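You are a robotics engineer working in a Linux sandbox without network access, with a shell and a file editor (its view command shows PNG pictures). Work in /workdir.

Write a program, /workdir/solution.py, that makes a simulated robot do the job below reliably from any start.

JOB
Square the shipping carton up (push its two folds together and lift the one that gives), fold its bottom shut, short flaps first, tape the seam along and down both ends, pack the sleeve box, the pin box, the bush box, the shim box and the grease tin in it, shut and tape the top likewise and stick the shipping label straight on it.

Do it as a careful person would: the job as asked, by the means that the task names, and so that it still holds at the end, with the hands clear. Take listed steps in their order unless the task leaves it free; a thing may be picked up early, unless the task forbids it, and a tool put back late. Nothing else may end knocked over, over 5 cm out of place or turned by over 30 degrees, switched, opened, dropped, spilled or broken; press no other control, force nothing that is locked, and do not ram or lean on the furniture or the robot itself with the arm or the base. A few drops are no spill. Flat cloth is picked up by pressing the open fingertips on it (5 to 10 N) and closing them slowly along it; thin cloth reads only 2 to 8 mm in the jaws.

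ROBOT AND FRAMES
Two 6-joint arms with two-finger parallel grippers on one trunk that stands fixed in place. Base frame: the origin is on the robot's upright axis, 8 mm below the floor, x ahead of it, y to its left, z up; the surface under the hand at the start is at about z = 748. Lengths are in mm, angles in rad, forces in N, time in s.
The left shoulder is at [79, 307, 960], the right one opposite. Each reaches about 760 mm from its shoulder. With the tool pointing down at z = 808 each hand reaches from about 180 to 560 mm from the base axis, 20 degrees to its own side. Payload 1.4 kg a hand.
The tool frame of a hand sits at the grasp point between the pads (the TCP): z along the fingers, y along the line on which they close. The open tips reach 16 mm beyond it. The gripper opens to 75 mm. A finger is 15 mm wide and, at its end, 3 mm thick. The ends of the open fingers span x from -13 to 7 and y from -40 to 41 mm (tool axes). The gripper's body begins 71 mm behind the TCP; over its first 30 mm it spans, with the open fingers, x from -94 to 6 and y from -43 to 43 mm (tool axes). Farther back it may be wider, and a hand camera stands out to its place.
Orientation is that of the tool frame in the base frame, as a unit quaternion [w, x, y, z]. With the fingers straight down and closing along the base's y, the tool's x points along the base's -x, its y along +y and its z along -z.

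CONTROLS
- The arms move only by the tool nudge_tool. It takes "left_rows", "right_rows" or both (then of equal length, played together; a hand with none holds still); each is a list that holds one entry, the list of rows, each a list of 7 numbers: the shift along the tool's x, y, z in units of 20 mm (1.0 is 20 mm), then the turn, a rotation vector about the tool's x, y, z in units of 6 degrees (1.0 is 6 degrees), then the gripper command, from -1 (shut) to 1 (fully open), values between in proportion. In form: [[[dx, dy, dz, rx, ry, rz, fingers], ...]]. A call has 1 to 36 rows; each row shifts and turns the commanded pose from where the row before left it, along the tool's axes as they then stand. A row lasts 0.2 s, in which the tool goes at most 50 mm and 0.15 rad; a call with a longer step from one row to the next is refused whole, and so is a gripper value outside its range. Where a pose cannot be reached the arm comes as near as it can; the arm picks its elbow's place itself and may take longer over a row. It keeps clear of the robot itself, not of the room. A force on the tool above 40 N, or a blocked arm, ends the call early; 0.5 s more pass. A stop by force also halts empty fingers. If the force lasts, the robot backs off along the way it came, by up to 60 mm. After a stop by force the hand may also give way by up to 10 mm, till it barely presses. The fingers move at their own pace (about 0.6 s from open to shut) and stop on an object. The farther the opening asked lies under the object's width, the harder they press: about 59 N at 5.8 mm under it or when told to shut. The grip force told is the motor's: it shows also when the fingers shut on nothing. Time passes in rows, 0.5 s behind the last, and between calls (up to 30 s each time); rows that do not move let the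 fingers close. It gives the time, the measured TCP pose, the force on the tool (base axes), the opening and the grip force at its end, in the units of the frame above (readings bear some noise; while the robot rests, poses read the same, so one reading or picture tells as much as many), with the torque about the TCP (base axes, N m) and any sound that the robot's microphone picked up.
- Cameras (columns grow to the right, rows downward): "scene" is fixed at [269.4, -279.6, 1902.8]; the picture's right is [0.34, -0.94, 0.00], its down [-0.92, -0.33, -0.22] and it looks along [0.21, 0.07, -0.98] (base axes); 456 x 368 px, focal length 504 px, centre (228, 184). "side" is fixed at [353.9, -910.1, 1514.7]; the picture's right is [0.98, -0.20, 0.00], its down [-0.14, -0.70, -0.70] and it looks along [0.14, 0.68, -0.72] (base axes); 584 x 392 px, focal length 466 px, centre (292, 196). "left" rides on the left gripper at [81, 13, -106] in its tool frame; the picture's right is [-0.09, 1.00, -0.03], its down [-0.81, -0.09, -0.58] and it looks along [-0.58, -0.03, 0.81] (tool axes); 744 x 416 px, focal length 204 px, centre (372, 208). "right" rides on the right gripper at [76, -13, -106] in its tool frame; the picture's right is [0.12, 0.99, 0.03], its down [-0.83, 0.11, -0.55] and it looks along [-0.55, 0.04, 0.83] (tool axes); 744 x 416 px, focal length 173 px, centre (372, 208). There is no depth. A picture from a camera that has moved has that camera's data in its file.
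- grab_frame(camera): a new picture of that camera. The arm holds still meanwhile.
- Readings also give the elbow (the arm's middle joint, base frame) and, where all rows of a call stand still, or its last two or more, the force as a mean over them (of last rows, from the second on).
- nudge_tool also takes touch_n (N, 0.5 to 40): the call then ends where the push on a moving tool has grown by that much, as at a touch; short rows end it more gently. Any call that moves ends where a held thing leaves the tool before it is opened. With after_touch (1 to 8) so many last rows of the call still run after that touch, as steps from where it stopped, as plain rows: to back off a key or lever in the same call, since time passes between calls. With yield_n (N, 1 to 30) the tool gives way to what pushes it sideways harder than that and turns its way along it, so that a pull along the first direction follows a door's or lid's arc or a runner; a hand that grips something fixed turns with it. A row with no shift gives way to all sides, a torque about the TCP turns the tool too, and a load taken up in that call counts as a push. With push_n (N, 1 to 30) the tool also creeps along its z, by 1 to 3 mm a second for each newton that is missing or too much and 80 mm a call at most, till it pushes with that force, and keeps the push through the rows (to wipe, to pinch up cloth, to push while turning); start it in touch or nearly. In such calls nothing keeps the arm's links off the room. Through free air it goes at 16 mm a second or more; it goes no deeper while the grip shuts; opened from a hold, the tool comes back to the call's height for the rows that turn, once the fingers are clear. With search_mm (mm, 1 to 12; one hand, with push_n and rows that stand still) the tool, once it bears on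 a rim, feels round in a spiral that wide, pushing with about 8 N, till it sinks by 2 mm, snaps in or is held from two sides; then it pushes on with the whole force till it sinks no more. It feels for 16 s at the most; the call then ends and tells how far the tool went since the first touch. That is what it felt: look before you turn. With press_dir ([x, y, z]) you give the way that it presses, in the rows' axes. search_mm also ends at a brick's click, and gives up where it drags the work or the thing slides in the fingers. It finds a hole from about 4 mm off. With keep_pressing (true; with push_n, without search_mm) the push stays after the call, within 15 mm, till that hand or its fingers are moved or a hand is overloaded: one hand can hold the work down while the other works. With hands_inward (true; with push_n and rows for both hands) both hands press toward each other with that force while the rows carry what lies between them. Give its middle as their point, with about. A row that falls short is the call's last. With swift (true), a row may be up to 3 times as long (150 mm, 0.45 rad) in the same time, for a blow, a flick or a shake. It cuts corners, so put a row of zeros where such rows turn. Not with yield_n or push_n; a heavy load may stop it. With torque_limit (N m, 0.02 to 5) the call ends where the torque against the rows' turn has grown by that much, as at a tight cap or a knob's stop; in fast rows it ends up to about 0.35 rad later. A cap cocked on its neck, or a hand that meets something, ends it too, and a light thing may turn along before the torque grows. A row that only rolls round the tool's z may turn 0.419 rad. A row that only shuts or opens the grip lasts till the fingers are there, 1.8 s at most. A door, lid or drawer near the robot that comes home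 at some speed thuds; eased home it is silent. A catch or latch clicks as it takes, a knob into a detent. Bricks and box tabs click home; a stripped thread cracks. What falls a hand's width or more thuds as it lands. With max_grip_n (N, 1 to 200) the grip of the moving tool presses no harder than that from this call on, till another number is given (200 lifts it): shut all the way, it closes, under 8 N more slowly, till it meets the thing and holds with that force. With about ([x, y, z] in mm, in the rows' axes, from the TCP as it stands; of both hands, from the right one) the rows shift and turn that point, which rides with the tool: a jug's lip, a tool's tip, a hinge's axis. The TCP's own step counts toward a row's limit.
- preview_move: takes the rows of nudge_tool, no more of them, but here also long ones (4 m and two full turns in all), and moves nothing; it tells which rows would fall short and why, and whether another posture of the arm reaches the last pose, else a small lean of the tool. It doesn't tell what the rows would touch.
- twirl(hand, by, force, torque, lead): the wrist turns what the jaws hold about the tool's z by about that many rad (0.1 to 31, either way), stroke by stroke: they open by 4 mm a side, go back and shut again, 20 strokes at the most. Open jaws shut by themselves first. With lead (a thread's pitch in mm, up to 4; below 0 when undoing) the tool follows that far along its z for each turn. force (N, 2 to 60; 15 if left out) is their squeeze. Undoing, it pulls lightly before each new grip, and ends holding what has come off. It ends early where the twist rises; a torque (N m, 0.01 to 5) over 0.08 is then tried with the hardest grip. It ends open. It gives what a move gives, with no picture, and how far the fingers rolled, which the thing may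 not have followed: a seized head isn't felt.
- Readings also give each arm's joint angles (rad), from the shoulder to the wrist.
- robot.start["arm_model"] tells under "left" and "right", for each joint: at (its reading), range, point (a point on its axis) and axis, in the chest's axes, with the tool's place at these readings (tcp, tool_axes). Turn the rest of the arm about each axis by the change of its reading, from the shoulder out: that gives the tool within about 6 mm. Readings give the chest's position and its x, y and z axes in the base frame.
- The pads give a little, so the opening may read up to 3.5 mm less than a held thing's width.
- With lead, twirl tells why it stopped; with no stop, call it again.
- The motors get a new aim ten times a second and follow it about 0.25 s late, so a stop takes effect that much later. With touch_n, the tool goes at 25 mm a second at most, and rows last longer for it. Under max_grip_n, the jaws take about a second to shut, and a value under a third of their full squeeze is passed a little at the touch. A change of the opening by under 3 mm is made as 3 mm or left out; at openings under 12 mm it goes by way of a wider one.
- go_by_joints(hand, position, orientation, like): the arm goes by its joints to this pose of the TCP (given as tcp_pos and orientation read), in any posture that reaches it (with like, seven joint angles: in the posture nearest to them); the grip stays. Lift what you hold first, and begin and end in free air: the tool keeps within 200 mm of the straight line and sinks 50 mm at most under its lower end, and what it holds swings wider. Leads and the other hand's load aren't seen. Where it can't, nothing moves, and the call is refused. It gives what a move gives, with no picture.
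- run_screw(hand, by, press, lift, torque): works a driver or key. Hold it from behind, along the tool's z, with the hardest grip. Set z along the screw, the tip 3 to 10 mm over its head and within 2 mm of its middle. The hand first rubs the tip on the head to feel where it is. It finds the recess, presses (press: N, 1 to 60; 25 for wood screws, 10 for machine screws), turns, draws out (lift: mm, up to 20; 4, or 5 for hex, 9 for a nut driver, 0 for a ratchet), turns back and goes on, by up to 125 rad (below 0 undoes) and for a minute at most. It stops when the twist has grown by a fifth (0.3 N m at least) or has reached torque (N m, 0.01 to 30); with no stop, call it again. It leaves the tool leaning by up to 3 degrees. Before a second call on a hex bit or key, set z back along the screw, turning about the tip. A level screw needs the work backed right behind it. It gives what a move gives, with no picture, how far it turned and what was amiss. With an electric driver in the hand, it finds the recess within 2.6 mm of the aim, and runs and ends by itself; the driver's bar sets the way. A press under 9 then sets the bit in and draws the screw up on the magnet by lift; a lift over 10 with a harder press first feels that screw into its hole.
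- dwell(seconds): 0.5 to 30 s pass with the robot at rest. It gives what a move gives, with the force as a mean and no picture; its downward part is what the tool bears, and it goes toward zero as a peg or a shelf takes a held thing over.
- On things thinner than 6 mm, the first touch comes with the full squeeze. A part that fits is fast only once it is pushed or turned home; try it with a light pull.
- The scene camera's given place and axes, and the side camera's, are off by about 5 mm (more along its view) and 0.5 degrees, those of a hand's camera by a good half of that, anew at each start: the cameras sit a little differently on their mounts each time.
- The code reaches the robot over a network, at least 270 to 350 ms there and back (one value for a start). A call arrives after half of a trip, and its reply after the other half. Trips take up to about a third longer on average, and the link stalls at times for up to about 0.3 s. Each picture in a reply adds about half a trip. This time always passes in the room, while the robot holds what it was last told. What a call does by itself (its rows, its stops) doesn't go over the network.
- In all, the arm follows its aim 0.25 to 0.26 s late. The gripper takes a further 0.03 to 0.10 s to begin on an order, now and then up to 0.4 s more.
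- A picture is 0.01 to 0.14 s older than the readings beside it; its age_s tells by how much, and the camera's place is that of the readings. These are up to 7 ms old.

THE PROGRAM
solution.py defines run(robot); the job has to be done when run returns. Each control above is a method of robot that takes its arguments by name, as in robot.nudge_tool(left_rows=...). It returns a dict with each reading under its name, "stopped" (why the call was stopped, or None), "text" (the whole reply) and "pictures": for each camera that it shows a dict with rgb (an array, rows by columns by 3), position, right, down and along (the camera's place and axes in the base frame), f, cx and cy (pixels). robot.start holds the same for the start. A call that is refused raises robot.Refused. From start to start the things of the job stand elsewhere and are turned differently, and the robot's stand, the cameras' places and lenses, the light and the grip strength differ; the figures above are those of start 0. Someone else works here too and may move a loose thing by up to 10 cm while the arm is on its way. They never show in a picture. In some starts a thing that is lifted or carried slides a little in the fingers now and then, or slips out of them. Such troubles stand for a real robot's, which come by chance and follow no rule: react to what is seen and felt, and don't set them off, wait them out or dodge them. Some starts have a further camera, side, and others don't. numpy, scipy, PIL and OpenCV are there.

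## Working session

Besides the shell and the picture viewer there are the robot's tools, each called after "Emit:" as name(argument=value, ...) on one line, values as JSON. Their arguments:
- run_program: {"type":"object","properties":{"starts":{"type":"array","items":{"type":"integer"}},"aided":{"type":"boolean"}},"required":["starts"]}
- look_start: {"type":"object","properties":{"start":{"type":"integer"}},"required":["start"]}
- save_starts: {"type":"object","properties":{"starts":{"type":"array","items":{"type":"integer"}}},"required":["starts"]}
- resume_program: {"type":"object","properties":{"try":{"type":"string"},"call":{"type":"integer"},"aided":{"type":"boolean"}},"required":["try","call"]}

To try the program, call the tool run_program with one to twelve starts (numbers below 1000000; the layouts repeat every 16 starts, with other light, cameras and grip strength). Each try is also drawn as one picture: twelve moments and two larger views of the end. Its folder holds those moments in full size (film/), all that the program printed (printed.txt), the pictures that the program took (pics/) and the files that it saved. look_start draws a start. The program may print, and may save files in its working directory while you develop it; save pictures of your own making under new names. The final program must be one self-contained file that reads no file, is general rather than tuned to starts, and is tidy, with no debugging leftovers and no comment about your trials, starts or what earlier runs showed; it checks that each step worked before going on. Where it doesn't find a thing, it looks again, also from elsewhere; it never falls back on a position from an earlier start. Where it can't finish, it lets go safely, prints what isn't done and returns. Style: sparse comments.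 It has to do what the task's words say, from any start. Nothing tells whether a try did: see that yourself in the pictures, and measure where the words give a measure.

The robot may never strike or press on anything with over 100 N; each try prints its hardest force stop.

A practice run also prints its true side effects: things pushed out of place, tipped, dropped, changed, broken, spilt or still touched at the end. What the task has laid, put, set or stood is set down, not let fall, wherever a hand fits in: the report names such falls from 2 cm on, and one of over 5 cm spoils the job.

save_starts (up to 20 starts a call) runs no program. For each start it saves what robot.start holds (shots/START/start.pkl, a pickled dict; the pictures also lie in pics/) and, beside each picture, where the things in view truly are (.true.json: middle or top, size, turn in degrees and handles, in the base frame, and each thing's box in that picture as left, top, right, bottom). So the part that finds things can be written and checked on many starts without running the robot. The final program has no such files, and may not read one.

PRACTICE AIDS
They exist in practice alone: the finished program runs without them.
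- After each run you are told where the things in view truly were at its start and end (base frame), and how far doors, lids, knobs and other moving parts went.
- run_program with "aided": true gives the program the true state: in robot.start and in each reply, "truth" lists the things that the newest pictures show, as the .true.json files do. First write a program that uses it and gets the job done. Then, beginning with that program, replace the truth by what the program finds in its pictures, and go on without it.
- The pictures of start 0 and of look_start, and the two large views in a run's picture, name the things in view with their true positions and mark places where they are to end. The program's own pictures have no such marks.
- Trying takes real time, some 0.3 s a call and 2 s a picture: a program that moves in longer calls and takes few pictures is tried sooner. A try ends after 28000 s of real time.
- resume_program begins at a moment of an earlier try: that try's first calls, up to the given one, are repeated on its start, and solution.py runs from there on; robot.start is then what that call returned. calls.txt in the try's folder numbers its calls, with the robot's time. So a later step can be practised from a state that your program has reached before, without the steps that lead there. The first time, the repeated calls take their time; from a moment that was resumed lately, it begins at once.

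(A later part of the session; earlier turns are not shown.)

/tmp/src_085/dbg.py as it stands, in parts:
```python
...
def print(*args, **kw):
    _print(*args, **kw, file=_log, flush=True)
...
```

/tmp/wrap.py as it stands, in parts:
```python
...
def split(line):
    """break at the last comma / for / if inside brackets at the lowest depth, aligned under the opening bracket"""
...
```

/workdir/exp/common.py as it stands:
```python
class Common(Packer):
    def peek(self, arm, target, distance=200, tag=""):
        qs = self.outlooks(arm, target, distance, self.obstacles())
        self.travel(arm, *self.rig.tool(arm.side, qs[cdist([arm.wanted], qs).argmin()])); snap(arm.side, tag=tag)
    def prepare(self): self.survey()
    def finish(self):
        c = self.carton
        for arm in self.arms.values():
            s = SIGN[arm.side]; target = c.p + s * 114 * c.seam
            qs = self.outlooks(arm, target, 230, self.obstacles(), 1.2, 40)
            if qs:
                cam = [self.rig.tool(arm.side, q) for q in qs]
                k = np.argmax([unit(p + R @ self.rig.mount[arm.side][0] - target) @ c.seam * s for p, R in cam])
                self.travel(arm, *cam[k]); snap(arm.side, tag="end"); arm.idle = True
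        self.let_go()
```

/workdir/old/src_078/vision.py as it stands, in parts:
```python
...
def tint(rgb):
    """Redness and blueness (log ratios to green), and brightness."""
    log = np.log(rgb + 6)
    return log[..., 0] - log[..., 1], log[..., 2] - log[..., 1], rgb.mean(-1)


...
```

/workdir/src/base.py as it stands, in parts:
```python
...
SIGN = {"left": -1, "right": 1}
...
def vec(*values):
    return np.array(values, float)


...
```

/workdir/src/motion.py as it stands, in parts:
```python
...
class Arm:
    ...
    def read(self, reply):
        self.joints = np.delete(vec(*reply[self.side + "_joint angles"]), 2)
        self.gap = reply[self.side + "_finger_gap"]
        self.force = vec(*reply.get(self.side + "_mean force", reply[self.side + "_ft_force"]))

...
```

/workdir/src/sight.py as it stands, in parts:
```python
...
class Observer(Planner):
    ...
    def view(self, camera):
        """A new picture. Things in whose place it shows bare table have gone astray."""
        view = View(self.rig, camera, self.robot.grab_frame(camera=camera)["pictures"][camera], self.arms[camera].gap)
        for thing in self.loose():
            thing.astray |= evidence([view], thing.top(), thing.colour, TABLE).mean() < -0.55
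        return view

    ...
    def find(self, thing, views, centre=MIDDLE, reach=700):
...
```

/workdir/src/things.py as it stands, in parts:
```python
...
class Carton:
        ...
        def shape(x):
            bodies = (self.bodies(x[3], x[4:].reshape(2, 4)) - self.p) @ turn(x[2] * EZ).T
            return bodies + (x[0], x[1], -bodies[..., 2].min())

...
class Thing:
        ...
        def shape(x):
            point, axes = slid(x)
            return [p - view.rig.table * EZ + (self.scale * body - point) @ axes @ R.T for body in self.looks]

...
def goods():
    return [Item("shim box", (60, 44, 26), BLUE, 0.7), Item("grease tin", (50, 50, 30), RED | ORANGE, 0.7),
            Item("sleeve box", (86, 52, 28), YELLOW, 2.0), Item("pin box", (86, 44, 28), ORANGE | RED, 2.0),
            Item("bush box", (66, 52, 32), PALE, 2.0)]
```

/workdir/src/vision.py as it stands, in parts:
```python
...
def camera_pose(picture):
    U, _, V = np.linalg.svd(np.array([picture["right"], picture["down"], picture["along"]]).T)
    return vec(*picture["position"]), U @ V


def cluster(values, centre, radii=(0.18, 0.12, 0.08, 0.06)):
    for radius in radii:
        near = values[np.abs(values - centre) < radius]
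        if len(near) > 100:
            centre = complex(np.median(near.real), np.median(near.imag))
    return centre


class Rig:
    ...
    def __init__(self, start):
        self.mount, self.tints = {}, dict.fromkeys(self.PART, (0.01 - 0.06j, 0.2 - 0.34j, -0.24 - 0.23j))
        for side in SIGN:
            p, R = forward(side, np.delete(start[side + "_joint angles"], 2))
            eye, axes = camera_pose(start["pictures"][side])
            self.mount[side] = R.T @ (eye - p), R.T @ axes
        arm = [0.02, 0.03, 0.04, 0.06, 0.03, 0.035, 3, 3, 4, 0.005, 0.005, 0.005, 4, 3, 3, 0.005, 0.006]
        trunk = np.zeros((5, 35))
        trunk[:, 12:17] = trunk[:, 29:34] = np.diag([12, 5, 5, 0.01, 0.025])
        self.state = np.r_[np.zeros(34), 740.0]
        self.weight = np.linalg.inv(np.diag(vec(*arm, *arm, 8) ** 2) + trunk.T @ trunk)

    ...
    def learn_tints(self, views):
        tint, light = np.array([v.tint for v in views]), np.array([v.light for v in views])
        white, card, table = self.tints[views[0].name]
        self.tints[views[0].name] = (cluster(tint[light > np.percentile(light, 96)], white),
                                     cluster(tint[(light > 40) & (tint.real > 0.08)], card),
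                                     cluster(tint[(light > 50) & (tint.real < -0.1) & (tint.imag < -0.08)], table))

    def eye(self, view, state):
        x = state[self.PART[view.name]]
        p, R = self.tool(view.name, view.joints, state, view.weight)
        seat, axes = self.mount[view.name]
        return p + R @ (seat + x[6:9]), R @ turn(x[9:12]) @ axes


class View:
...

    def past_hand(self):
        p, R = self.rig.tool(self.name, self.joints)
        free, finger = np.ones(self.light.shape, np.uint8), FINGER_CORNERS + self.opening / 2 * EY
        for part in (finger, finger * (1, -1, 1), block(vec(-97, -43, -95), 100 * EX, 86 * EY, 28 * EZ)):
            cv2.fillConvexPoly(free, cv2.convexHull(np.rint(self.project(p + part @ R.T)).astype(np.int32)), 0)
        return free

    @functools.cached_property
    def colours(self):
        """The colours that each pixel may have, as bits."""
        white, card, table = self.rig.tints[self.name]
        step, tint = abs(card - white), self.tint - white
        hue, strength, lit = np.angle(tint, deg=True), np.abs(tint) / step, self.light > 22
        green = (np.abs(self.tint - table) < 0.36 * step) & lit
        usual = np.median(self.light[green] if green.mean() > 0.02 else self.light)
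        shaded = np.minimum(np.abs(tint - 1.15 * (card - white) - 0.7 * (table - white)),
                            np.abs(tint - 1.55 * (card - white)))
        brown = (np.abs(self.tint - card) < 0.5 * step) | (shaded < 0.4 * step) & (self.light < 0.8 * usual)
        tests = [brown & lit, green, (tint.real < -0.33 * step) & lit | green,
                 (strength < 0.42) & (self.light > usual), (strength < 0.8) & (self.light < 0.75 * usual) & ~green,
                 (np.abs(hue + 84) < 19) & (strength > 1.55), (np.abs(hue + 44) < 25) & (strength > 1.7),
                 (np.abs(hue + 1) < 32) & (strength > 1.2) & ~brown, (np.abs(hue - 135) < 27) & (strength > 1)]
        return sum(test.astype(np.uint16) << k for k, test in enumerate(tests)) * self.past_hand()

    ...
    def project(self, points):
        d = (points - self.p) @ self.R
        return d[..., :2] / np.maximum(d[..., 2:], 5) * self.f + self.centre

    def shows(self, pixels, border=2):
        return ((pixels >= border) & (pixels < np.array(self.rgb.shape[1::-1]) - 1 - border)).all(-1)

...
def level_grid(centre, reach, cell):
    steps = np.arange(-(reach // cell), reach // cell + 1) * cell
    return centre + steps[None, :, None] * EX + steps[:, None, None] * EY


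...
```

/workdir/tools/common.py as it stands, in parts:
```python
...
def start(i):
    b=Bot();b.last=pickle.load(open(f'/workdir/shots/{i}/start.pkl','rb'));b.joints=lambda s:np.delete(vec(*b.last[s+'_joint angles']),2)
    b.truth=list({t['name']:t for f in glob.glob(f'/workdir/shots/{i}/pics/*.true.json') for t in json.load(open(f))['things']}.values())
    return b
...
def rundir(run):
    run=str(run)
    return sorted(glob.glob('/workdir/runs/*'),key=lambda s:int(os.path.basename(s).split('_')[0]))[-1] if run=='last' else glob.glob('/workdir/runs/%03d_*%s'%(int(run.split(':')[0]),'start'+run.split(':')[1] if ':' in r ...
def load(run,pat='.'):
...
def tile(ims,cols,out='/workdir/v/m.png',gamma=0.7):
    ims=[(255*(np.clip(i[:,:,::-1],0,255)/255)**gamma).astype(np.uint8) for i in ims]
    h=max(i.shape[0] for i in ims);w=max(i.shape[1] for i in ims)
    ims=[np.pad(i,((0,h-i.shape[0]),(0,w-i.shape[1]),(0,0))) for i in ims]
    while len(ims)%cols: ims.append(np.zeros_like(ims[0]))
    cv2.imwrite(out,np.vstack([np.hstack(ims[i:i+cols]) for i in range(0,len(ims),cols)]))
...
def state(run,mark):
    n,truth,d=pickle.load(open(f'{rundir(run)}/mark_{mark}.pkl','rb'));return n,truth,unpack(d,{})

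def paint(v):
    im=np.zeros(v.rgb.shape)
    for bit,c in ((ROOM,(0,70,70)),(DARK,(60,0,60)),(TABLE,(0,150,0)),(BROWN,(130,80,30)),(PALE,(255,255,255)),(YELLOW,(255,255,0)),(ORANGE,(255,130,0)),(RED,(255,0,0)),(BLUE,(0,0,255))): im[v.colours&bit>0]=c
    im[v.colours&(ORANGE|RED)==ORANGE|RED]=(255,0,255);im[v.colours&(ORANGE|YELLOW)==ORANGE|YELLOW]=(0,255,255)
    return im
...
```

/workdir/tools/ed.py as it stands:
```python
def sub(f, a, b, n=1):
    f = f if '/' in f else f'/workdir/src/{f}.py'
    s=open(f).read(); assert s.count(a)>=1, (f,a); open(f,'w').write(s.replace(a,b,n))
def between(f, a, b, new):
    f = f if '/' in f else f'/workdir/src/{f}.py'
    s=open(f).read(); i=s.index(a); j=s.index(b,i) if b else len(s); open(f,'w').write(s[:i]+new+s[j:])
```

```bash
cd /workdir && cat > /tmp/t1.py <<'E'
exec(open('/workdir/tools/common.py').read())
import glob
out=[]
for d in sorted(glob.glob('/workdir/runs/*')):
    n=int(os.path.basename(d)[:3])
    if n<80 or not os.path.exists(d+'/d/0002_left.pkl'): continue
    st=d.split('start')[1]
    if st in out: continue
    out.append(st)
    V=load(f'{n}:{st}','^000')
    o=[]
    for side in SIGN:
        vs=[v for v in V if v.name==side]; rig=vs[0].rig
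        rig.tints[side]=(0.01 - 0.06j, 0.2 - 0.34j, -0.24 - 0.23j); rig.learn_tints(vs); w,c,t=rig.tints[side]
        g=level_grid(vec(560,-170,740),500,10); g=g[np.abs(g[...,0]-580)<180]
        vals=[]
        for v in vs:
            px=v.project(g); ok=v.shows(px); ix=np.rint(px[ok]).astype(int); m=(v.past_hand()[ix[:,1],ix[:,0]]>0)&(v.light[ix[:,1],ix[:,0]]>30)
            vals.append(v.tint[ix[:,1],ix[:,0]][m])
        vals=np.concatenate(vals); vals=vals[vals.real<w.real]
        t2=cluster(vals,complex(np.median(vals.real),np.median(vals.imag)))
        f=lambda z:f'{z.real*100:.0f},{z.imag*100:.0f}'
        o.append(f'w{f(w)} c{f(c-w)} t{f(t2-w)} d{abs(t-t2)*100:.0f}')
    print(st,*o,sep=' | ')
E
OMP_NUM_THREADS=1 python3 /tmp/t1.py; grep -h "seat" runs/10*/log.txt | awk '{gsub(/[\[\]]/," ");print $2,$3,$4,$5}' | awk '($1*$1+$2*$2>25 || $4<0.3){printf "%s; ",$0} END{print NR}'
```

```text
22 | w-0,-10 c17,-37 t-23,-19 d1 | w-1,-12 c16,-37 t-23,-17 d0
24 | w3,0 c17,-28 t-28,-23 d2 | w-7,-4 c15,-26 t-28,-21 d1
29 | w-3,-14 c21,-29 t-20,-18 d1 | w3,-11 c26,-31 t-23,-22 d0
40 | w0,-15 c17,-21 t-24,-15 d1 | w2,-8 c19,-25 t-28,-14 d0
32 | w-1,-9 c14,-21 t-30,-27 d1 | w2,-8 c14,-26 t-33,-27 d1
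33 | w-1,-4 c18,-43 t-33,-29 d2 | w0,-4 c16,-41 t-30,-25 d1
34 | w0,-0 c22,-29 t-26,-10 d0 | w-3,-13 c16,-25 t-32,-12 d1
35 | w-2,-3 c20,-27 t-26,-13 d0 | w-4,-4 c21,-29 t-27,-12 d1
36 | w-1,-2 c20,-26 t-26,-6 d1 | w7,-5 c24,-31 t-29,-8 d0
37 | w0,-8 c19,-23 t-22,-15 d0 | w3,-8 c15,-23 t-20,-12 d1
38 | w5,-1 c11,-29 t-19,-13 d1 | w-6,-11 c15,-29 t-21,-18 d0
39 | w4,-11 c21,-31 t-23,-17 d0 | w-5,-5 c19,-29 t-23,-15 d1
41 | w-7,-2 c19,-31 t-30,-18 d0 | w1,-4 c21,-29 t-31,-20 d0
42 | w1,-4 c14,-32 t-22,-15 d0 | w3,-12 c13,-31 t-22,-15 d1
43 | w-2,-13 c19,-26 t-27,-15 d1 | w-6,-10 c20,-32 t-30,-14 d1
44 | w5,-4 c18,-18 t-24,-6 d1 | w-12,-6 c20,-17 t-24,-7 d1
45 | w10,-8 c22,-34 t-27,-13 d0 | w2,-7 c21,-32 t-26,-13 d0
46 | w1,-3 c17,-31 t-29,-13 d1 | w7,-8 c12,-29 t-30,-8 d0
47 | w-3,-8 c19,-41 t-22,-18 d0 | w2,-10 c18,-42 t-21,-16 d1
48 | w7,-7 c17,-26 t-28,-16 d0 | w4,-7 c19,-25 t-31,-19 d1
51 | w7,-2 c17,-26 t-26,-7 d0 | w6,-9 c17,-33 t-28,-5 d1
56 | w2,-1 c20,-34 t-26,-18 d1 | w-0,-8 c21,-24 t-24,-20 d0
61 | w1,-2 c19,-29 t-26,-3 d11 | w-4,-5 c17,-30 t-24,-1 d9
63 | w5,-2 c13,-35 t-27,-15 d0 | w1,-1 c15,-37 t-30,-18 d1
65 | w5,2 c20,-23 t-35,-13 d0 | w0,-1 c19,-26 t-36,-14 d1
69 | w3,-9 c16,-39 t-22,-15 d0 | w-6,-6 c17,-30 t-22,-16 d0
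73 | w-2,-6 c18,-23 t-33,-14 d0 | w-10,-4 c20,-35 t-30,-11 d0
75 | w13,-8 c18,-22 t-22,-10 d3 | w4,-18 c19,-28 t-24,-9 d1
78 | w-2,-3 c19,-29 t-21,-18 d1 | w-3,-7 c17,-36 t-24,-18 d1
80 | w-2,-10 c16,-23 t-21,-12 d0 | w-0,-5 c19,-19 t-24,-17 d1
82 | w4,-7 c14,-39 t-32,-14 d0 | w-1,-7 c19,-38 t-31,-15 d1
84 | w9,-9 c26,-24 t-27,-8 d0 | w0,-15 c25,-29 t-26,-6 d0
87 | w-5,-6 c15,-23 t-19,-13 d0 | w-3,-13 c18,-25 t-24,-18 d1
83 | w-0,0 c20,-29 t-29,-13 d0 | w4,-6 c18,-32 t-29,-12 d1
86 | w-0,-0 c15,-45 t-16,-14 d1 | w4,-5 c17,-40 t-14,-11 d1
90 | w-1,-10 c23,-25 t-24,-5 d0 | w7,-4 c24,-21 t-24,-6 d1
92 | w4,4 c16,-31 t-31,-15 d1 | w4,-2 c16,-40 t-34,-14 d2
94 | w0,1 c14,-23 t-25,-10 d0 | w-6,-7 c16,-24 t-28,-12 d0
104 | w7,-7 c15,-25 t-15,-12 d24 | w4,-5 c16,-29 t-19,-12 d0
109 | w3,-3 c18,-22 t-26,-4 d2 | w-3,-15 c22,-27 t-32,-4 d1
97 | w5,-9 c16,-25 t-25,-10 d1 | w-3,-7 c16,-27 t-26,-8 d1
-3.8 -2.1 -3.7 0.25; -4.7 3.1 4. 0.62; -4.9 -7.2 -3.3 0.41; 1.1 1.1 0. 0.16; 0. 0. 0. 0.0; 3.7 -6.5 0.3 0.72; -4.4 -3. 0.1 0.85; 1.2 -5.8 -0.9 0.51; -4.6 6.4 -0.1 0.55; 5.2 3. 0.4 0.87; 1.3 5.4 0.4 0.68; -2.7 5.2 0.2 0.34; 0.2 -6.8 -3.6 0.5; 3.3 -5.9 0.8 0.59; 0. -7. -2.7 0.73; -1.8 5.8 0.1 0.75; -9.2 -0.3 6.9 0.53; 4. 3.2 0.7 0.81; 7.2 -6. -0.8 0.71; 5.3 -9.2 -0.8 0.43; 9.4 4.3 1.2 0.91; -5.6 -0.2 -1.1 0.66; 4. -6.5 -0. 0.76; -4.5 -5.8 -2.1 0.53; 8.1 -1.6 -1.7 0.73; 0.7 -2.9 0.3 0.23; -3.7 -0.6 1.8 0.28; -2.8 5.4 1.4 0.94; -6.4 10.5 -0.1 0.59; 2.7 -2. -0. 0.28; 4.5 6.2 -0.6 0.76; -8. 6.8 -0.2 0.42; 3.7 9.5 0.1 0.17; 3.2 4. 0.8 0.78; 5.3 -9.9 -0.6 0.59; 4.7 -4.6 -0.1 0.81; 2.3 0.6 1.7 0.03; 5. 1.7 0.1 0.51; 4.8 3.7 0.4 0.29; 4.5 6.3 0.9 0.63; 6.9 4.5 0.3 0.89; -1.7 -14.2 -8.6 0.41; 14.9 -1.8 10.8 0.02; 1.3 -1.3 0.6 0.12; -0.9 -5. -0.5 0.81; -1. 5.2 0.5 0.62; 5.4 -4.1 -0.1 0.77; 3.2 -4.4 -0.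 0.2; 0.9 8.7 -0.3 0.62; -6. -5. -2.9 0.46; 4.6 2.3 -0. 0.5; 7.3 -16.3 -1.2 0.16; -3. 5.4 1.3 0.89; -3.7 7.5 -0.1 0.58; 6.8 0.2 0.6 0.61; 3. -4.8 -0.3 0.83; 0.8 4.7 -1. 0.21; 6.6 7.5 2.8 0.48; 5.4 3.8 0.4 0.77; 4.5 3.4 0.4 0.7; -5. -5.8 -0.9 0.9; 3. -5.5 1.4 0.11; 5. -1. 1. 0.52; -0.3 -0.8 0. 0.11; 11.7 0.9 0.5 0.51; 5.1 1.4 0.2 0.08; 227
```

```bash
cd /workdir && cat tools/refind.py; cat > /tmp/e.py <<'E'
exec(open('/workdir/tools/ed.py').read())
sub('vision','''        tint, light = np.array([v.tint for v in views]), np.array([v.light for v in views])
        white, card, table = self.tints[views[0].name]
        self.tints[views[0].name] = (cluster(tint[light > np.percentile(light, 96)], white),
                                     cluster(tint[(light > 40) & (tint.real > 0.08)], card),
                                     cluster(tint[(light > 50) & (tint.real < -0.1) & (tint.imag < -0.08)], table))
''','''        tint, light = np.array([v.tint for v in views]), np.array([v.light for v in views])
        white = cluster(tint[light > np.percentile(light, 96)], 0.01 - 0.06j)
        top = vec(560, -170, self.table) + level_grid(0, 500, 5) * (0.4, 1, 0)
        shown = np.concatenate([view.tints_of(top) for view in views])
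        kinds = shown[shown.real > white.real + 0.06], shown[shown.real < white.real]
        self.tints[views[0].name] = white, *(cluster(kind, median(kind)) for kind in kinds)
''')
sub('vision','''def cluster(values''','''def median(tints):
    return complex(np.median(tints.real), np.median(tints.imag))


def cluster(values''')
sub('vision','centre = complex(np.median(near.real), np.median(near.imag))','centre = median(near)')
sub('vision','self.mount, self.tints = {}, dict.fromkeys(self.PART, (0.01 - 0.06j, 0.2 - 0.34j, -0.24 - 0.23j))','self.mount, self.tints = {}, {}')
sub('vision','''    @functools.cached_property
    def colours''','''    def tints_of(self, points):
        pixels = self.project(points)
        index = tuple(np.rint(pixels[self.shows(pixels)]).astype(int).T[::-1])
        return self.tint[index][self.past_hand()[index] * self.light[index] > 30]

    @functools.cached_property
    def colours''')
sub('vision','green = (np.abs(self.tint - table) < 0.36 * step) & lit','green = (np.abs(self.tint - table) < np.minimum(0.36 * step, np.abs(tint))) & lit')
sub('vision','''                 (strength < 0.42) & (self.light > usual), (strength < 0.8) & (self.light < 0.75 * usual) & ~green,
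''','''                 (strength < 0.42) & (self.light > usual) & ~green,
                 (strength < 0.8) & (self.light < 0.75 * usual) & ~green,
''')
E
cp -r src /tmp/src_before; python3 /tmp/e.py
```

```text
#!/usr/bin/env python3
"""refind.py [RUN:START..] : redo the finding of things on the calibration pictures"""
exec(open('/workdir/tools/common.py').read())
if os.environ.get('X'): exec(open(os.environ['X']).read())
runs=sys.argv[1:] or list({os.path.basename(os.path.dirname(f)).split('start')[1]:os.path.basename(os.path.dirname(f)).replace('_start',':') for f in sorted(glob.glob('/workdir/runs/*/mark_prepare.pkl')) if int(f.split('/')[3][:3])>=80}.values())
for a in runs:
    _,T,S=state(a,'prepare');J=object.__new__(Packer);vars(J).update(vars(S));out=[]
    views=load(a,r'^00[0-5]')[:26]
    for v in views: v.rig=J.rig;v.p,v.R=J.rig.eye(v,J.rig.state)
    J.items=goods();J.standing=[J.carton,J.bench,J.leaflet]
    note=lambda *a: out.append(a[3][:9]) if a[0]==' ' else 0
    t=time.time()
    for it in [J.label,J.gun]+J.items: J.find(it,views)
    print(a,'|'.join(out).replace('0.','.'),gauge(J,T) if T else '',flush=True)
```

```bash
cd /workdir && cat > tools/refind2.py <<'E'
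#!/usr/bin/env python3
"""refind2.py k n : relearn tints + find all on calibration pictures; prints least scores and shifts"""
exec(open('/workdir/tools/common.py').read())
if os.environ.get('X'): exec(open(os.environ['X']).read())
runs=list({os.path.basename(os.path.dirname(f)).split('start')[1]:os.path.basename(os.path.dirname(f)).replace('_start',':') for f in sorted(glob.glob('/workdir/runs/*/mark_prepare.pkl')) if int(f.split('/')[3][:3])>=86}.values())+['102:104']
for a in sys.argv[1:] or runs:
    _,T,S=state(a,'prepare' if os.path.exists(rundir(a)+'/mark_prepare.pkl') else 'fail');J=object.__new__(Packer);vars(J).update(vars(S));out=[]
    views=load(a,r'^00[0-5]')[:26]
    for side in SIGN:
        vs=[v for v in views[:6] if v.name==side];vs[0].rig.learn_tints(vs);J.rig.tints[side]=vs[0].rig.tints[side]
    for v in views: v.rig=J.rig;v.p,v.R=J.rig.eye(v,J.rig.state)
    old=[t.p for t in [J.label,J.gun]+J.items if hasattr(t,'p')]
    J.items=goods();J.standing=[J.carton]
    note=lambda *a: out.append([float(x) for x in a[3].split()[:2]]) if a[0]==' ' else 0
    J.find(J.bench,views,reach=1100)
    for it in [J.leaflet,J.label,J.gun]+J.items: J.find(it,views)
    out=np.array(out)*100
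    print(a.split(':')[1],*out[:4].min(0).astype(int),*out[4:].min(0).astype(int),*out.mean(0).astype(int),'d%d'%max([0]+[np.linalg.norm(t.p-o) for t,o in zip([J.label,J.gun]+J.items,old)]),flush=True)
E
export OMP_NUM_THREADS=1; (X=/tmp/src_before/vision.py timeout 560 python3 tools/refind2.py > /tmp/a.txt 2>&1 &) ; timeout 560 python3 tools/refind2.py > /tmp/b.txt 2>&1; sleep 3; paste /tmp/a.txt /tmp/b.txt
```

```text
32 39 47 49 71 54 76 d0	32 39 46 49 71 54 75 d0
33 49 44 46 67 58 75 d2	33 48 45 46 68 58 76 d3
34 42 48 59 80 57 80 d0	34 43 47 59 80 57 79 d0
35 52 48 57 70 60 77 d11	35 52 46 57 68 60 76 d11
36 44 56 48 63 53 75 d1	36 44 56 47 62 53 75 d1
37 49 54 43 66 54 78 d0	37 50 56 43 65 54 79 d0
38 48 51 44 76 56 79 d0	38 48 52 44 76 56 79 d0
39 44 51 54 74 58 77 d0	39 43 51 54 74 58 77 d0
41 52 53 56 76 59 80 d0	41 52 52 56 76 59 79 d0
42 50 50 50 72 57 78 d0	42 50 50 50 71 57 78 d0
43 41 54 53 76 55 78 d1	43 40 56 52 77 55 78 d2
44 33 49 50 69 51 74 d0	44 35 49 51 68 52 74 d0
45 46 56 30 74 58 82 d0	45 46 56 30 73 58 82 d1
46 50 51 52 78 57 80 d0	46 50 52 52 79 57 80 d0
47 50 41 39 71 53 76 d2	47 50 43 39 71 53 76 d1
48 46 62 51 73 55 77 d0	48 46 63 50 75 55 77 d0
51 41 53 61 80 58 78 d0	51 41 54 62 79 58 78 d0
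56 50 57 40 80 56 81 d1	56 50 56 40 79 56 81 d1
61 38 54 48 71 54 74 d1	61 43 57 47 70 55 77 d1
63 45 51 48 76 54 78 d0	63 45 50 48 76 54 78 d0
65 42 54 52 75 56 79 d0	65 42 53 52 75 56 79 d0
69 49 45 45 63 55 75 d0	69 50 43 45 64 55 74 d0
73 46 45 47 68 57 76 d0	73 47 53 52 75 57 78 d3
75 39 45 56 47 56 70 d0	75 43 48 50 56 56 73 d2
78 51 46 52 78 57 81 d0	78 51 46 52 78 57 80 d0
80 44 59 49 75 54 79 d0	80 44 57 49 75 54 79 d0
82 46 55 47 77 56 78 d0	82 46 49 35 62 55 75 d4
84 45 56 38 61 54 76 d0	84 45 56 38 61 54 76 d0
```

```bash
cd /workdir && export OMP_NUM_THREADS=1; L="102:83 101:86 102:90 102:109 102:104"; (X=/tmp/src_before/vision.py timeout 560 python3 tools/refind2.py $L > /tmp/a.txt 2>&1 &) ; timeout 560 python3 tools/refind2.py $L > /tmp/b.txt 2>&1; sleep 3; paste /tmp/a.txt /tmp/b.txt; cat > /tmp/t2.py <<'E'
exec(open('/workdir/tools/common.py').read())
ims=[]
for a in ('100:82','101:86','102:104'):
    V=load(a,'^000')
    for side in SIGN:
        vs=[v for v in V if v.name==side]; rig=vs[0].rig; o=state(a,'prepare' if '104' not in a else 'fail')[2].rig.tints[side]; rig.learn_tints(vs); print(a,side,np.round(np.array(o)*100),np.round(np.array(rig.tints[side])*100))
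        vs[1].rig=rig
        if side=='left': ims+=[cv2.resize(i.astype(np.float32),None,fx=.7,fy=.7,interpolation=0) for i in (vs[1].rgb,paint(vs[1]))]
tile(ims,2)
E
python3 /tmp/t2.py
```

```text
83 49 52 59 69 60 76 d0	83 49 51 59 69 60 76 d0
86 41 45 44 74 52 77 d1	86 44 47 46 75 54 78 d1
90 47 47 51 64 57 75 d0	90 47 47 51 62 57 74 d0
109 40 54 53 71 56 79 d0	109 43 55 53 71 56 80 d0
104 -2 0 -4 0 3 0 d0	104 48 56 39 77 53 82 d0
100:82 left [  4. -7.j  19.-46.j -28.-21.j] [  4. -7.j  22.-54.j -27.-21.j]
100:82 right [ -1. -7.j  17.-45.j -32.-21.j] [ -1. -7.j  17.-45.j -32.-22.j]
101:86 left [ -0. -0.j  15.-45.j -17.-15.j] [ -0. -0.j  15.-45.j -16.-14.j]
101:86 right [  4. -5.j  21.-45.j -11.-16.j] [  4. -5.j  21.-45.j -10.-16.j]
102:104 left [  7. -7.j  22.-31.j -31.-11.j] [ 7. -7.j 22.-31.j -8.-18.j]
102:104 right [  4. -5.j  20.-34.j -15.-18.j] [  4. -5.j  20.-34.j -15.-18.j]
```

View /workdir/v/m.png

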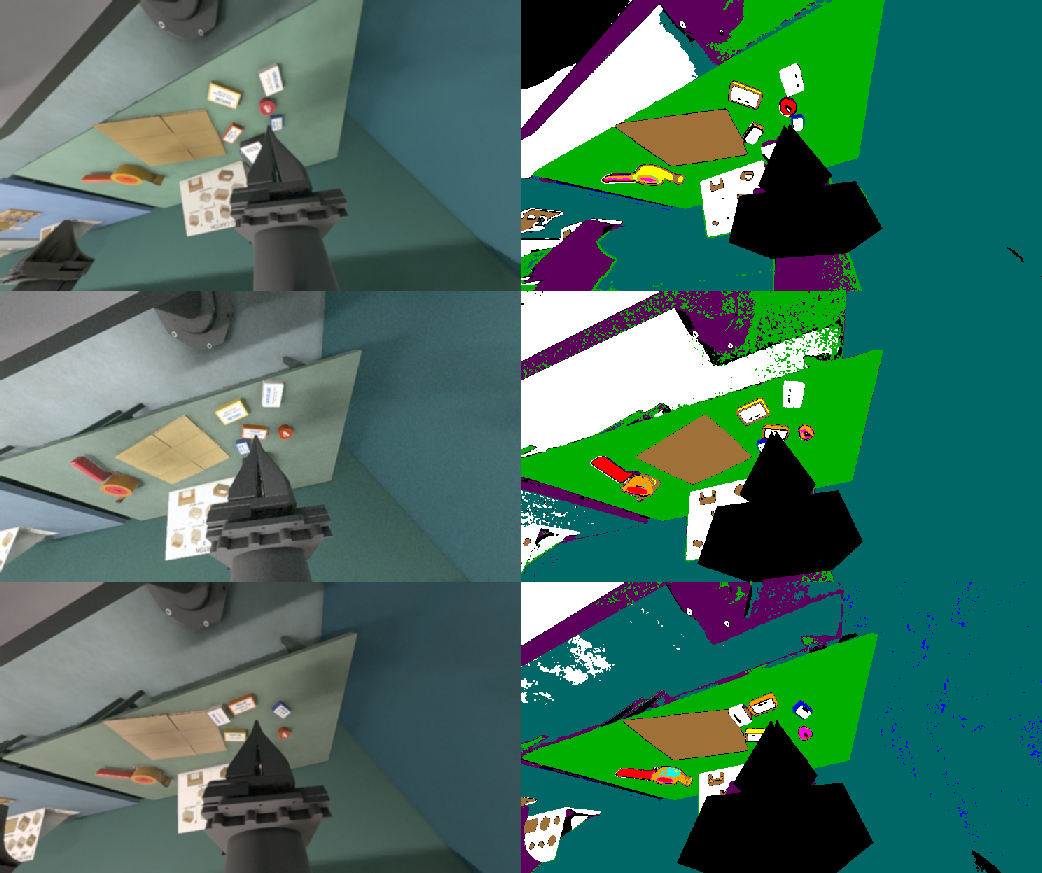

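```bash
cd /workdir && cat > /tmp/e.py <<'E'
exec(open('/workdir/tools/ed.py').read())
sub('vision','''        kinds = shown[shown.real > white.real + 0.06], shown[shown.real < white.real]
        self.tints[views[0].name] = white, *(cluster(kind, median(kind)) for kind in kinds)
''','''        warm, cold = shown[shown.real > white.real + 0.06], shown[shown.real < white.real]
        self.tints[views[0].name] = white, cluster(warm, white + 0.18 - 0.29j), cluster(cold, median(cold))
''')
E
python3 /tmp/e.py; grep -n "check_hold\|\.seat(" src/*.py dry.py tools/*.py; sed -n '/    def take_gun/,$p' src/job.py; cat src/main.py
```

```text
src/handle.py:106:    def check_hold(self, arm):
src/handle.py:107:        arm.hold = arm.load.seat(self.view(arm.side), arm.p, arm.R, arm.hold)
src/handle.py:181:        self.check_hold(arm)
src/job.py:476:        self.check_hold(right)
src/job.py:542:        self.check_hold(right)
tools/inh.py:6:        it.seat(v,p,R,hold)
tools/inh.py:7:        for d,a in ((8,0),(-6,10)): it.seat(v,p,R,(hold[0]+d*hold[1][:,0],hold[1]@turn(a*DEG*EY)))
    def take_gun(self, gun):
        self.fetch(gun, lambda heading: WORK, (180, 180), self.reserved)
        self.right.idle = True

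    @persistent
    def stick(self, label):
        """Lays the label along the front flap, free end first, and presses it on."""
        left, right, carton = self.left, self.right, self.carton
        blocks = carton.bodies()
        goal, u = carton.p + 50 * EZ - 34 * carton.R[:, 2], carton.seam

        def grasp(along, tilt, lean, roll):
            return hand(along, tilt, lean, math.copysign(90, roll))

        def pinch(back, up, opening, *style):
            return tip_at(label.p - (42 + back) * label.R[:, 1] + (75 + up) * EZ, grasp(label.R[:, 1], *style), opening)

        def lay(angle, opening, back, _, *style):
            point = goal + (57 - back - 101 * math.cos(angle * DEG)) * u + 101 * math.sin(angle * DEG) * EZ
            return tip_at(point, grasp(u, 62, *style), opening)

        def dab(along, up, heading, tilt, roll):
            return tip_at(goal + along * u + up * EZ, hand(level(heading), tilt, 0, roll))

        def plan(*style):
            yield 1 - abs(style[1]) / 60
            for back, up in ((35, 0), (0, 0), (20, 100)):
                yield blocks, {"left": pinch(back, up, 30, *style[:3])}
            yield blocks, {"left": shifted(lay(50, 0, 0, *style[:3]), 45 * EZ)}
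            for along in (45, 0):
                yield blocks, {"right": dab(along, 2, *style[3:]), "left": lay(4, 0, 0, *style[:3])}

        def press(along):
            self.go(right, at(push=NO_PUSH), at(right.aim[0] + 12 * EZ), dab(along, 12, *style[3:]),
                    dab(along, 0, *style[3:]), at(push=-8 * EZ), speed=40, rest=3)

        style = self.arrange(plan, (60, -36, -1, 0, 0, -90), (90, 36, 1.1, 120, 35, 90), "stick the label on")
        self.travel(left, *pinch(30, 70, 30, *style[:3]))
        self.confirm(left, label)
        self.go(left, pinch(35, 0, 30, *style[:3]), rest=1)
        self.settle(left)
        self.go(left, pinch(0, 0, 30, *style[:3]), speed=40, rest=1)
        self.settle(left)
        self.grip(left, 0)
        self.go(left, *[pinch(back, up, 0, *style[:3]) for back, up in ((0, 15), (5, 35), (15, 70), (20, 110))],
                speed=40, rest=1)
        bare = evidence([self.view("left")], label.top(), DARK, PALE | TABLE).mean()
        note("  bare", round(bare, 2), left.gap)
        if bare < 0:
            raise Missed("the label has not come off the feeder")
        left.carried = placed(np.c_[np.linspace((0, 20, -12), (0, 85, -45), 3), np.full(3, 38)], TIP,
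                              left.aim[1].T @ label.R)
        self.travel(left, *shifted(lay(50, 0, 0, *style[:3]), 45 * EZ))
        left.unload()
        self.settle(left)
        snap("left", tag="label")
        self.go(left, *[lay(a, 0, 0, *style[:3]) for a in (50, 40, 30, 20, 10, 4)], speed=35, rest=1)
        self.settle(left)
        self.travel(right, *dab(45, 25, *style[3:]))
        self.settle(right)
        for along in (45, 22, 0):
            press(along)
        self.go(left, lay(7, 10, 0, *style[:3]), rest=3)
        self.go(left, lay(7, 10, 40, *style[:3]), speed=30, rest=1)
        self.withdraw(left)
        for along in (-22, -45):
            press(along)
        self.go(right, at(push=NO_PUSH), dab(-45, 60, *style[3:]))
        right.idle = True
        stuck = label.moved(goal, frame(EZ, carton.ahead))
        stuck.looks = [label.looks[0] + 25 * EZ]
        seen = stuck.track(self.look_at(goal, 260))
        note("label", round(seen, 2), (stuck.p - goal) @ stuck.R, round(stuck.R[:, 0] @ u / DEG, 1))
        if seen < 0.3 or abs(stuck.R[:, 0] @ u) > 8 * DEG:
            raise Failure("the label does not lie straight on the carton")

    def stick_label(self):
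        self.stick(self.label)

    def lay_out(self):
        """Decides where the carton is to be folded and taped, and clears that part of the table."""
        self.home = copy.copy(self.gun)
        far = max(0, 77 - self.bench.inland(vec(400, -170, 0)))
        self.spot = vec(420 + far, far - 185, 6 - far / 8)
        self.tape_spot = vec(452 + far / 2, min(-215, self.label.p[1] - 205), 40)
        ghost = Carton(self.carton.p, self.carton.R, 90)
        ghost.flaps[0] = 90 * DEG
        self.reserved = [block(vec(0, -440, self.rig.table), 800 * EX, 560 * EY, 100 * EZ)]
        self.clear(cubes(ghost.placed(*self.spot, self.rig.table, 270).solid() + (0, 0, 0, 55)), self.gun)

    def stand_up(self, turned=0):
        spot = self.spot + (0, 0, turned)
        for _ in attempts(lambda: not self.carton.lying, "the carton does not stand up"):
            self.tip_up(*spot)
        self.shift(*spot, 35)

    def turn_for_tape(self):
        self.shift(*self.tape_spot)

    @persistent
    def seal(self, gun, put_away):
        carton = self.carton
        if self.right.load:
            self.set_aside(gun)
            self.watch()
        with contextlib.suppress(NoRoom):
            self.turn_for_tape()
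        self.take_gun(gun)
        ajar = copy.deepcopy(carton)
        self.tape()
        put_away(gun)
        self.watch(ajar, flaps=0.1)
        if carton.flaps[carton.upper, ::2].min() < 75 * DEG:
            raise Missed("the tape does not hold")

    def seal_bottom(self):
        self.seal(self.gun, self.set_aside)

    def seal_top(self):
        self.seal(self.gun, self.return_gun)

    def turn_over(self):
        carton, spot = self.carton, vec(max(440, self.spot[0]), -200, 8)
        spot += self.site(carton.placed(*spot, self.rig.table), Packer.lay_over, (-25, -110, -10), (40, 50, 12))
        self.spot += self.site(carton.placed(*self.spot, self.rig.table, 180), Packer.turn_for_tape,
                               (-25, -55, -6), (25, 10, 6), 0.25)
        for _ in attempts(lambda: carton.upper, "the carton does not turn over"):
            self.shift(*spot)
            self.lay_over()
            if carton.lying:
                self.stand_up(12)

    def return_gun(self, gun):
        home = self.home
        try:
            for _ in attempts(lambda: not self.right.load and np.abs(gun.solid() - home.solid()).max() < 40,
                              "it slips"):
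                self.put_back(gun, home)
                self.locate(gun)
        except Failure as trouble:
            print(f"The tape gun is not back in its place: {trouble}.")
            if self.right.load:
                self.set_aside(gun)
def run(robot):
    packer = Packer(robot)
    steps = [("finding the things", packer.survey), ("clearing a place", packer.lay_out),
             ("squaring the carton", packer.square), ("standing it up", packer.stand_up),
             ("folding the bottom", packer.shut), ("taping the bottom", packer.seal_bottom),
             ("turning it over", packer.turn_over), ("packing", packer.pack), ("folding the top", packer.shut),
             ("taping the top", packer.seal_top), ("labelling", packer.stick_label)]
    for k, (_, step) in enumerate(steps):
        try:
            step()
        except Exception as trouble:
            print(f"Stopped because {trouble}. Not done: {', '.join(name for name, _ in steps[k:])}.")
            break
    packer.let_go()
```

Emit:
save_starts(starts=[5000,5001,5002,5003,5004,5005,5006,5007,5008,5009,5010,5011,5012,5013,5014,5015,5016,5017,5018,5019])

```text
shots/5000: start.pkl, pics/000_scene.true.json, pics/000_right.true.json, pics/000_left.true.json, pics/000_side.true.json
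shots/5001: start.pkl, pics/000_scene.true.json, pics/000_right.true.json, pics/000_left.true.json, pics/000_side.true.json
shots/5002: start.pkl, pics/000_scene.true.json, pics/000_right.true.json, pics/000_left.true.json, pics/000_side.true.json
shots/5003: start.pkl, pics/000_scene.true.json, pics/000_right.true.json, pics/000_left.true.json, pics/000_side.true.json
shots/5004: start.pkl, pics/000_scene.true.json, pics/000_right.true.json, pics/000_left.true.json, pics/000_side.true.json
shots/5005: start.pkl, pics/000_scene.true.json, pics/000_right.true.json, pics/000_left.true.json, pics/000_side.true.json
shots/5006: start.pkl, pics/000_scene.true.json, pics/000_right.true.json, pics/000_left.true.json, pics/000_side.true.json
shots/5007: start.pkl, pics/000_scene.true.json, pics/000_right.true.json, pics/000_left.true.json, pics/000_side.true.json
shots/5008: start.pkl, pics/000_scene.true.json, pics/000_right.true.json, pics/000_left.true.json, pics/000_side.true.json
shots/5009: start.pkl, pics/000_scene.true.json, pics/000_right.true.json, pics/000_left.true.json, pics/000_side.true.json
shots/5010: start.pkl, pics/000_scene.true.json, pics/000_right.true.json, pics/000_left.true.json, pics/000_side.true.json
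shots/5011: start.pkl, pics/000_scene.true.json, pics/000_right.true.json, pics/000_left.true.json, pics/000_side.true.json
shots/5012: start.pkl, pics/000_scene.true.json, pics/000_right.true.json, pics/000_left.true.json, pics/000_side.true.json
shots/5013: start.pkl, pics/000_scene.true.json, pics/000_right.true.json, pics/000_left.true.json, pics/000_side.true.json
shots/5014: start.pkl, pics/000_scene.true.json, pics/000_right.true.json, pics/000_left.true.json, pics/000_side.true.json
shots/5015: start.pkl, pics/000_scene.true.json, pics/000_right.true.json, pics/000_left.true.json, pics/000_side.true.json
shots/5016: start.pkl, pics/000_scene.true.json, pics/000_right.true.json, pics/000_left.true.json, pics/000_side.true.json
shots/5017: start.pkl, pics/000_scene.true.json, pics/000_right.true.json, pics/000_left.true.json, pics/000_side.true.json
shots/5018: start.pkl, pics/000_scene.true.json, pics/000_right.true.json, pics/000_left.true.json, pics/000_side.true.json
shots/5019: start.pkl, pics/000_scene.true.json, pics/000_right.true.json, pics/000_left.true.json, pics/000_side.true.json
```

```bash
cd /workdir && cat > tools/tints.py <<'E'
exec(open('/workdir/tools/common.py').read())
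for i in map(int,sys.argv[1:]):
    b=start(i);pic=b.last['pictures']['scene'];rgb=cv2.GaussianBlur(np.asarray(pic['rgb'],np.float32),(0,0),.7);r,g,bl=np.moveaxis(np.log(rgb+6),2,0);tint=r-g+1j*(bl-g);light=rgb.mean(2)
    p,R=camera_pose(pic);P=(vec(560,-170,740)+level_grid(0,500,5)*(.4,1,0)-p)@R;px=np.rint(P[...,:2]/P[...,2:]*pic['f']+(pic['cx'],pic['cy'])).astype(int).reshape(-1,2)
    px=px[((px>=0)&(px<light.shape[::-1])).all(1)];s=tint[px[:,1],px[:,0]];l=light[px[:,1],px[:,0]]
    w=cluster(tint[light>np.percentile(light,96)],.01-.06j);cold=s[(s.real<w.real-.05)&(l>30)]
    c=cluster(s[s.real>w.real+.06],w+.18-.29j);t=cluster(cold,median(cold));f=lambda z:f'{z.real*100:.0f},{z.imag*100:.0f}'
    print(i,'c',f(c-w),'t',f(t-w),'L',*[int(np.percentile(np.mean(b.last['pictures'][s]['rgb'],2),75)) for s in SIGN],end=' | ')
E
python3 tools/tints.py 104 86 $(seq 5000 5019); sed -n '/    def stow/,/    def tape/p' src/job.py
```

```text
    def stow(self, item, along, height):
        """Sets the item on the carton's middle line."""
        carton, right = self.carton, self.right
        blocks = carton.bodies()
        goal = item.moved(vec(*carton.p[:2], self.rig.table + height) + along * carton.seam, frame(EZ, carton.seam))

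        def way_in(opening, hold, sway, swing):
            return [goal.moved(goal.p + sway * min(1, up / 50) * carton.seam,
                               turn(swing * DEG * max(0, up - 40) / 140 * carton.seam) @ goal.R).held(hold, opening, up)
                    for up in (195 - height, 110, 70, 40, 0)]

        def entry(tilt, flip, offset, sway, swing):
            yield 1 - abs(offset) / 2
            yield (LENGTH / 2 - abs(along + sway) - item.size[0] / 2 - 3) / 8
            for pose in way_in(item.width + 8, item.hold(tilt, 180 * (flip > 0), 0, offset), sway, swing):
                yield blocks, {"right": pose}

        tilt, flip, offset, *style = self.arrange(entry, (-20 if item.round else 8, -1, -1, -12, 0), (30, 1, 1, 12, 16),
                                                  f"pack the {item.name}", least=-0.4)
        hold = functools.partial(item.hold, tilt, offset=offset)
        self.fetch(item, hold, (-180, 180))
        right.hold = hold(180 * (flip > 0))
        self.travel(right, *way_in(0, right.hold, *style)[0])
        self.check_hold(right)
        try:
            self.settle(right, within=2.5)
            self.go(right, *way_in(0, right.hold, *style)[:4], speed=70)
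            self.put(right, goal, item.width + 8)
        except Missed:
            note("SLIPPED in the carton")
            right.unload()
        self.standing.remove(item)
        way_out = way_in(right.opening, right.hold, *style)[2::-1]
        self.go(right, *[pose for pose in way_out if pose[0][2] > right.aim[0][2] - 5], speed=100)
        right.idle = True
        shown = evidence([self.view("right")], goal.top(), item.colour, BROWN).mean()
        note("  packed", round(shown, 2))
        if shown < -0.4:
            raise Missed(f"the {item.name} is not in the carton")

    def tape(self):Traceback (most recent call last):
  File "/workdir/tools/tints.py", line 3, in <module>
    b=start(i);pic=b.last['pictures']['scene'];rgb=cv2.GaussianBlur(np.asarray(pic['rgb'],np.float32),(0,0),.7);r,g,bl=np.moveaxis(np.log(rgb+6),2,0);tint=r-g+1j*(bl-g);light=rgb.mean(2)
  File "<string>", line 8, in start
FileNotFoundError: [Errno 2] No such file or directory: '/workdir/shots/104/start.pkl'
```

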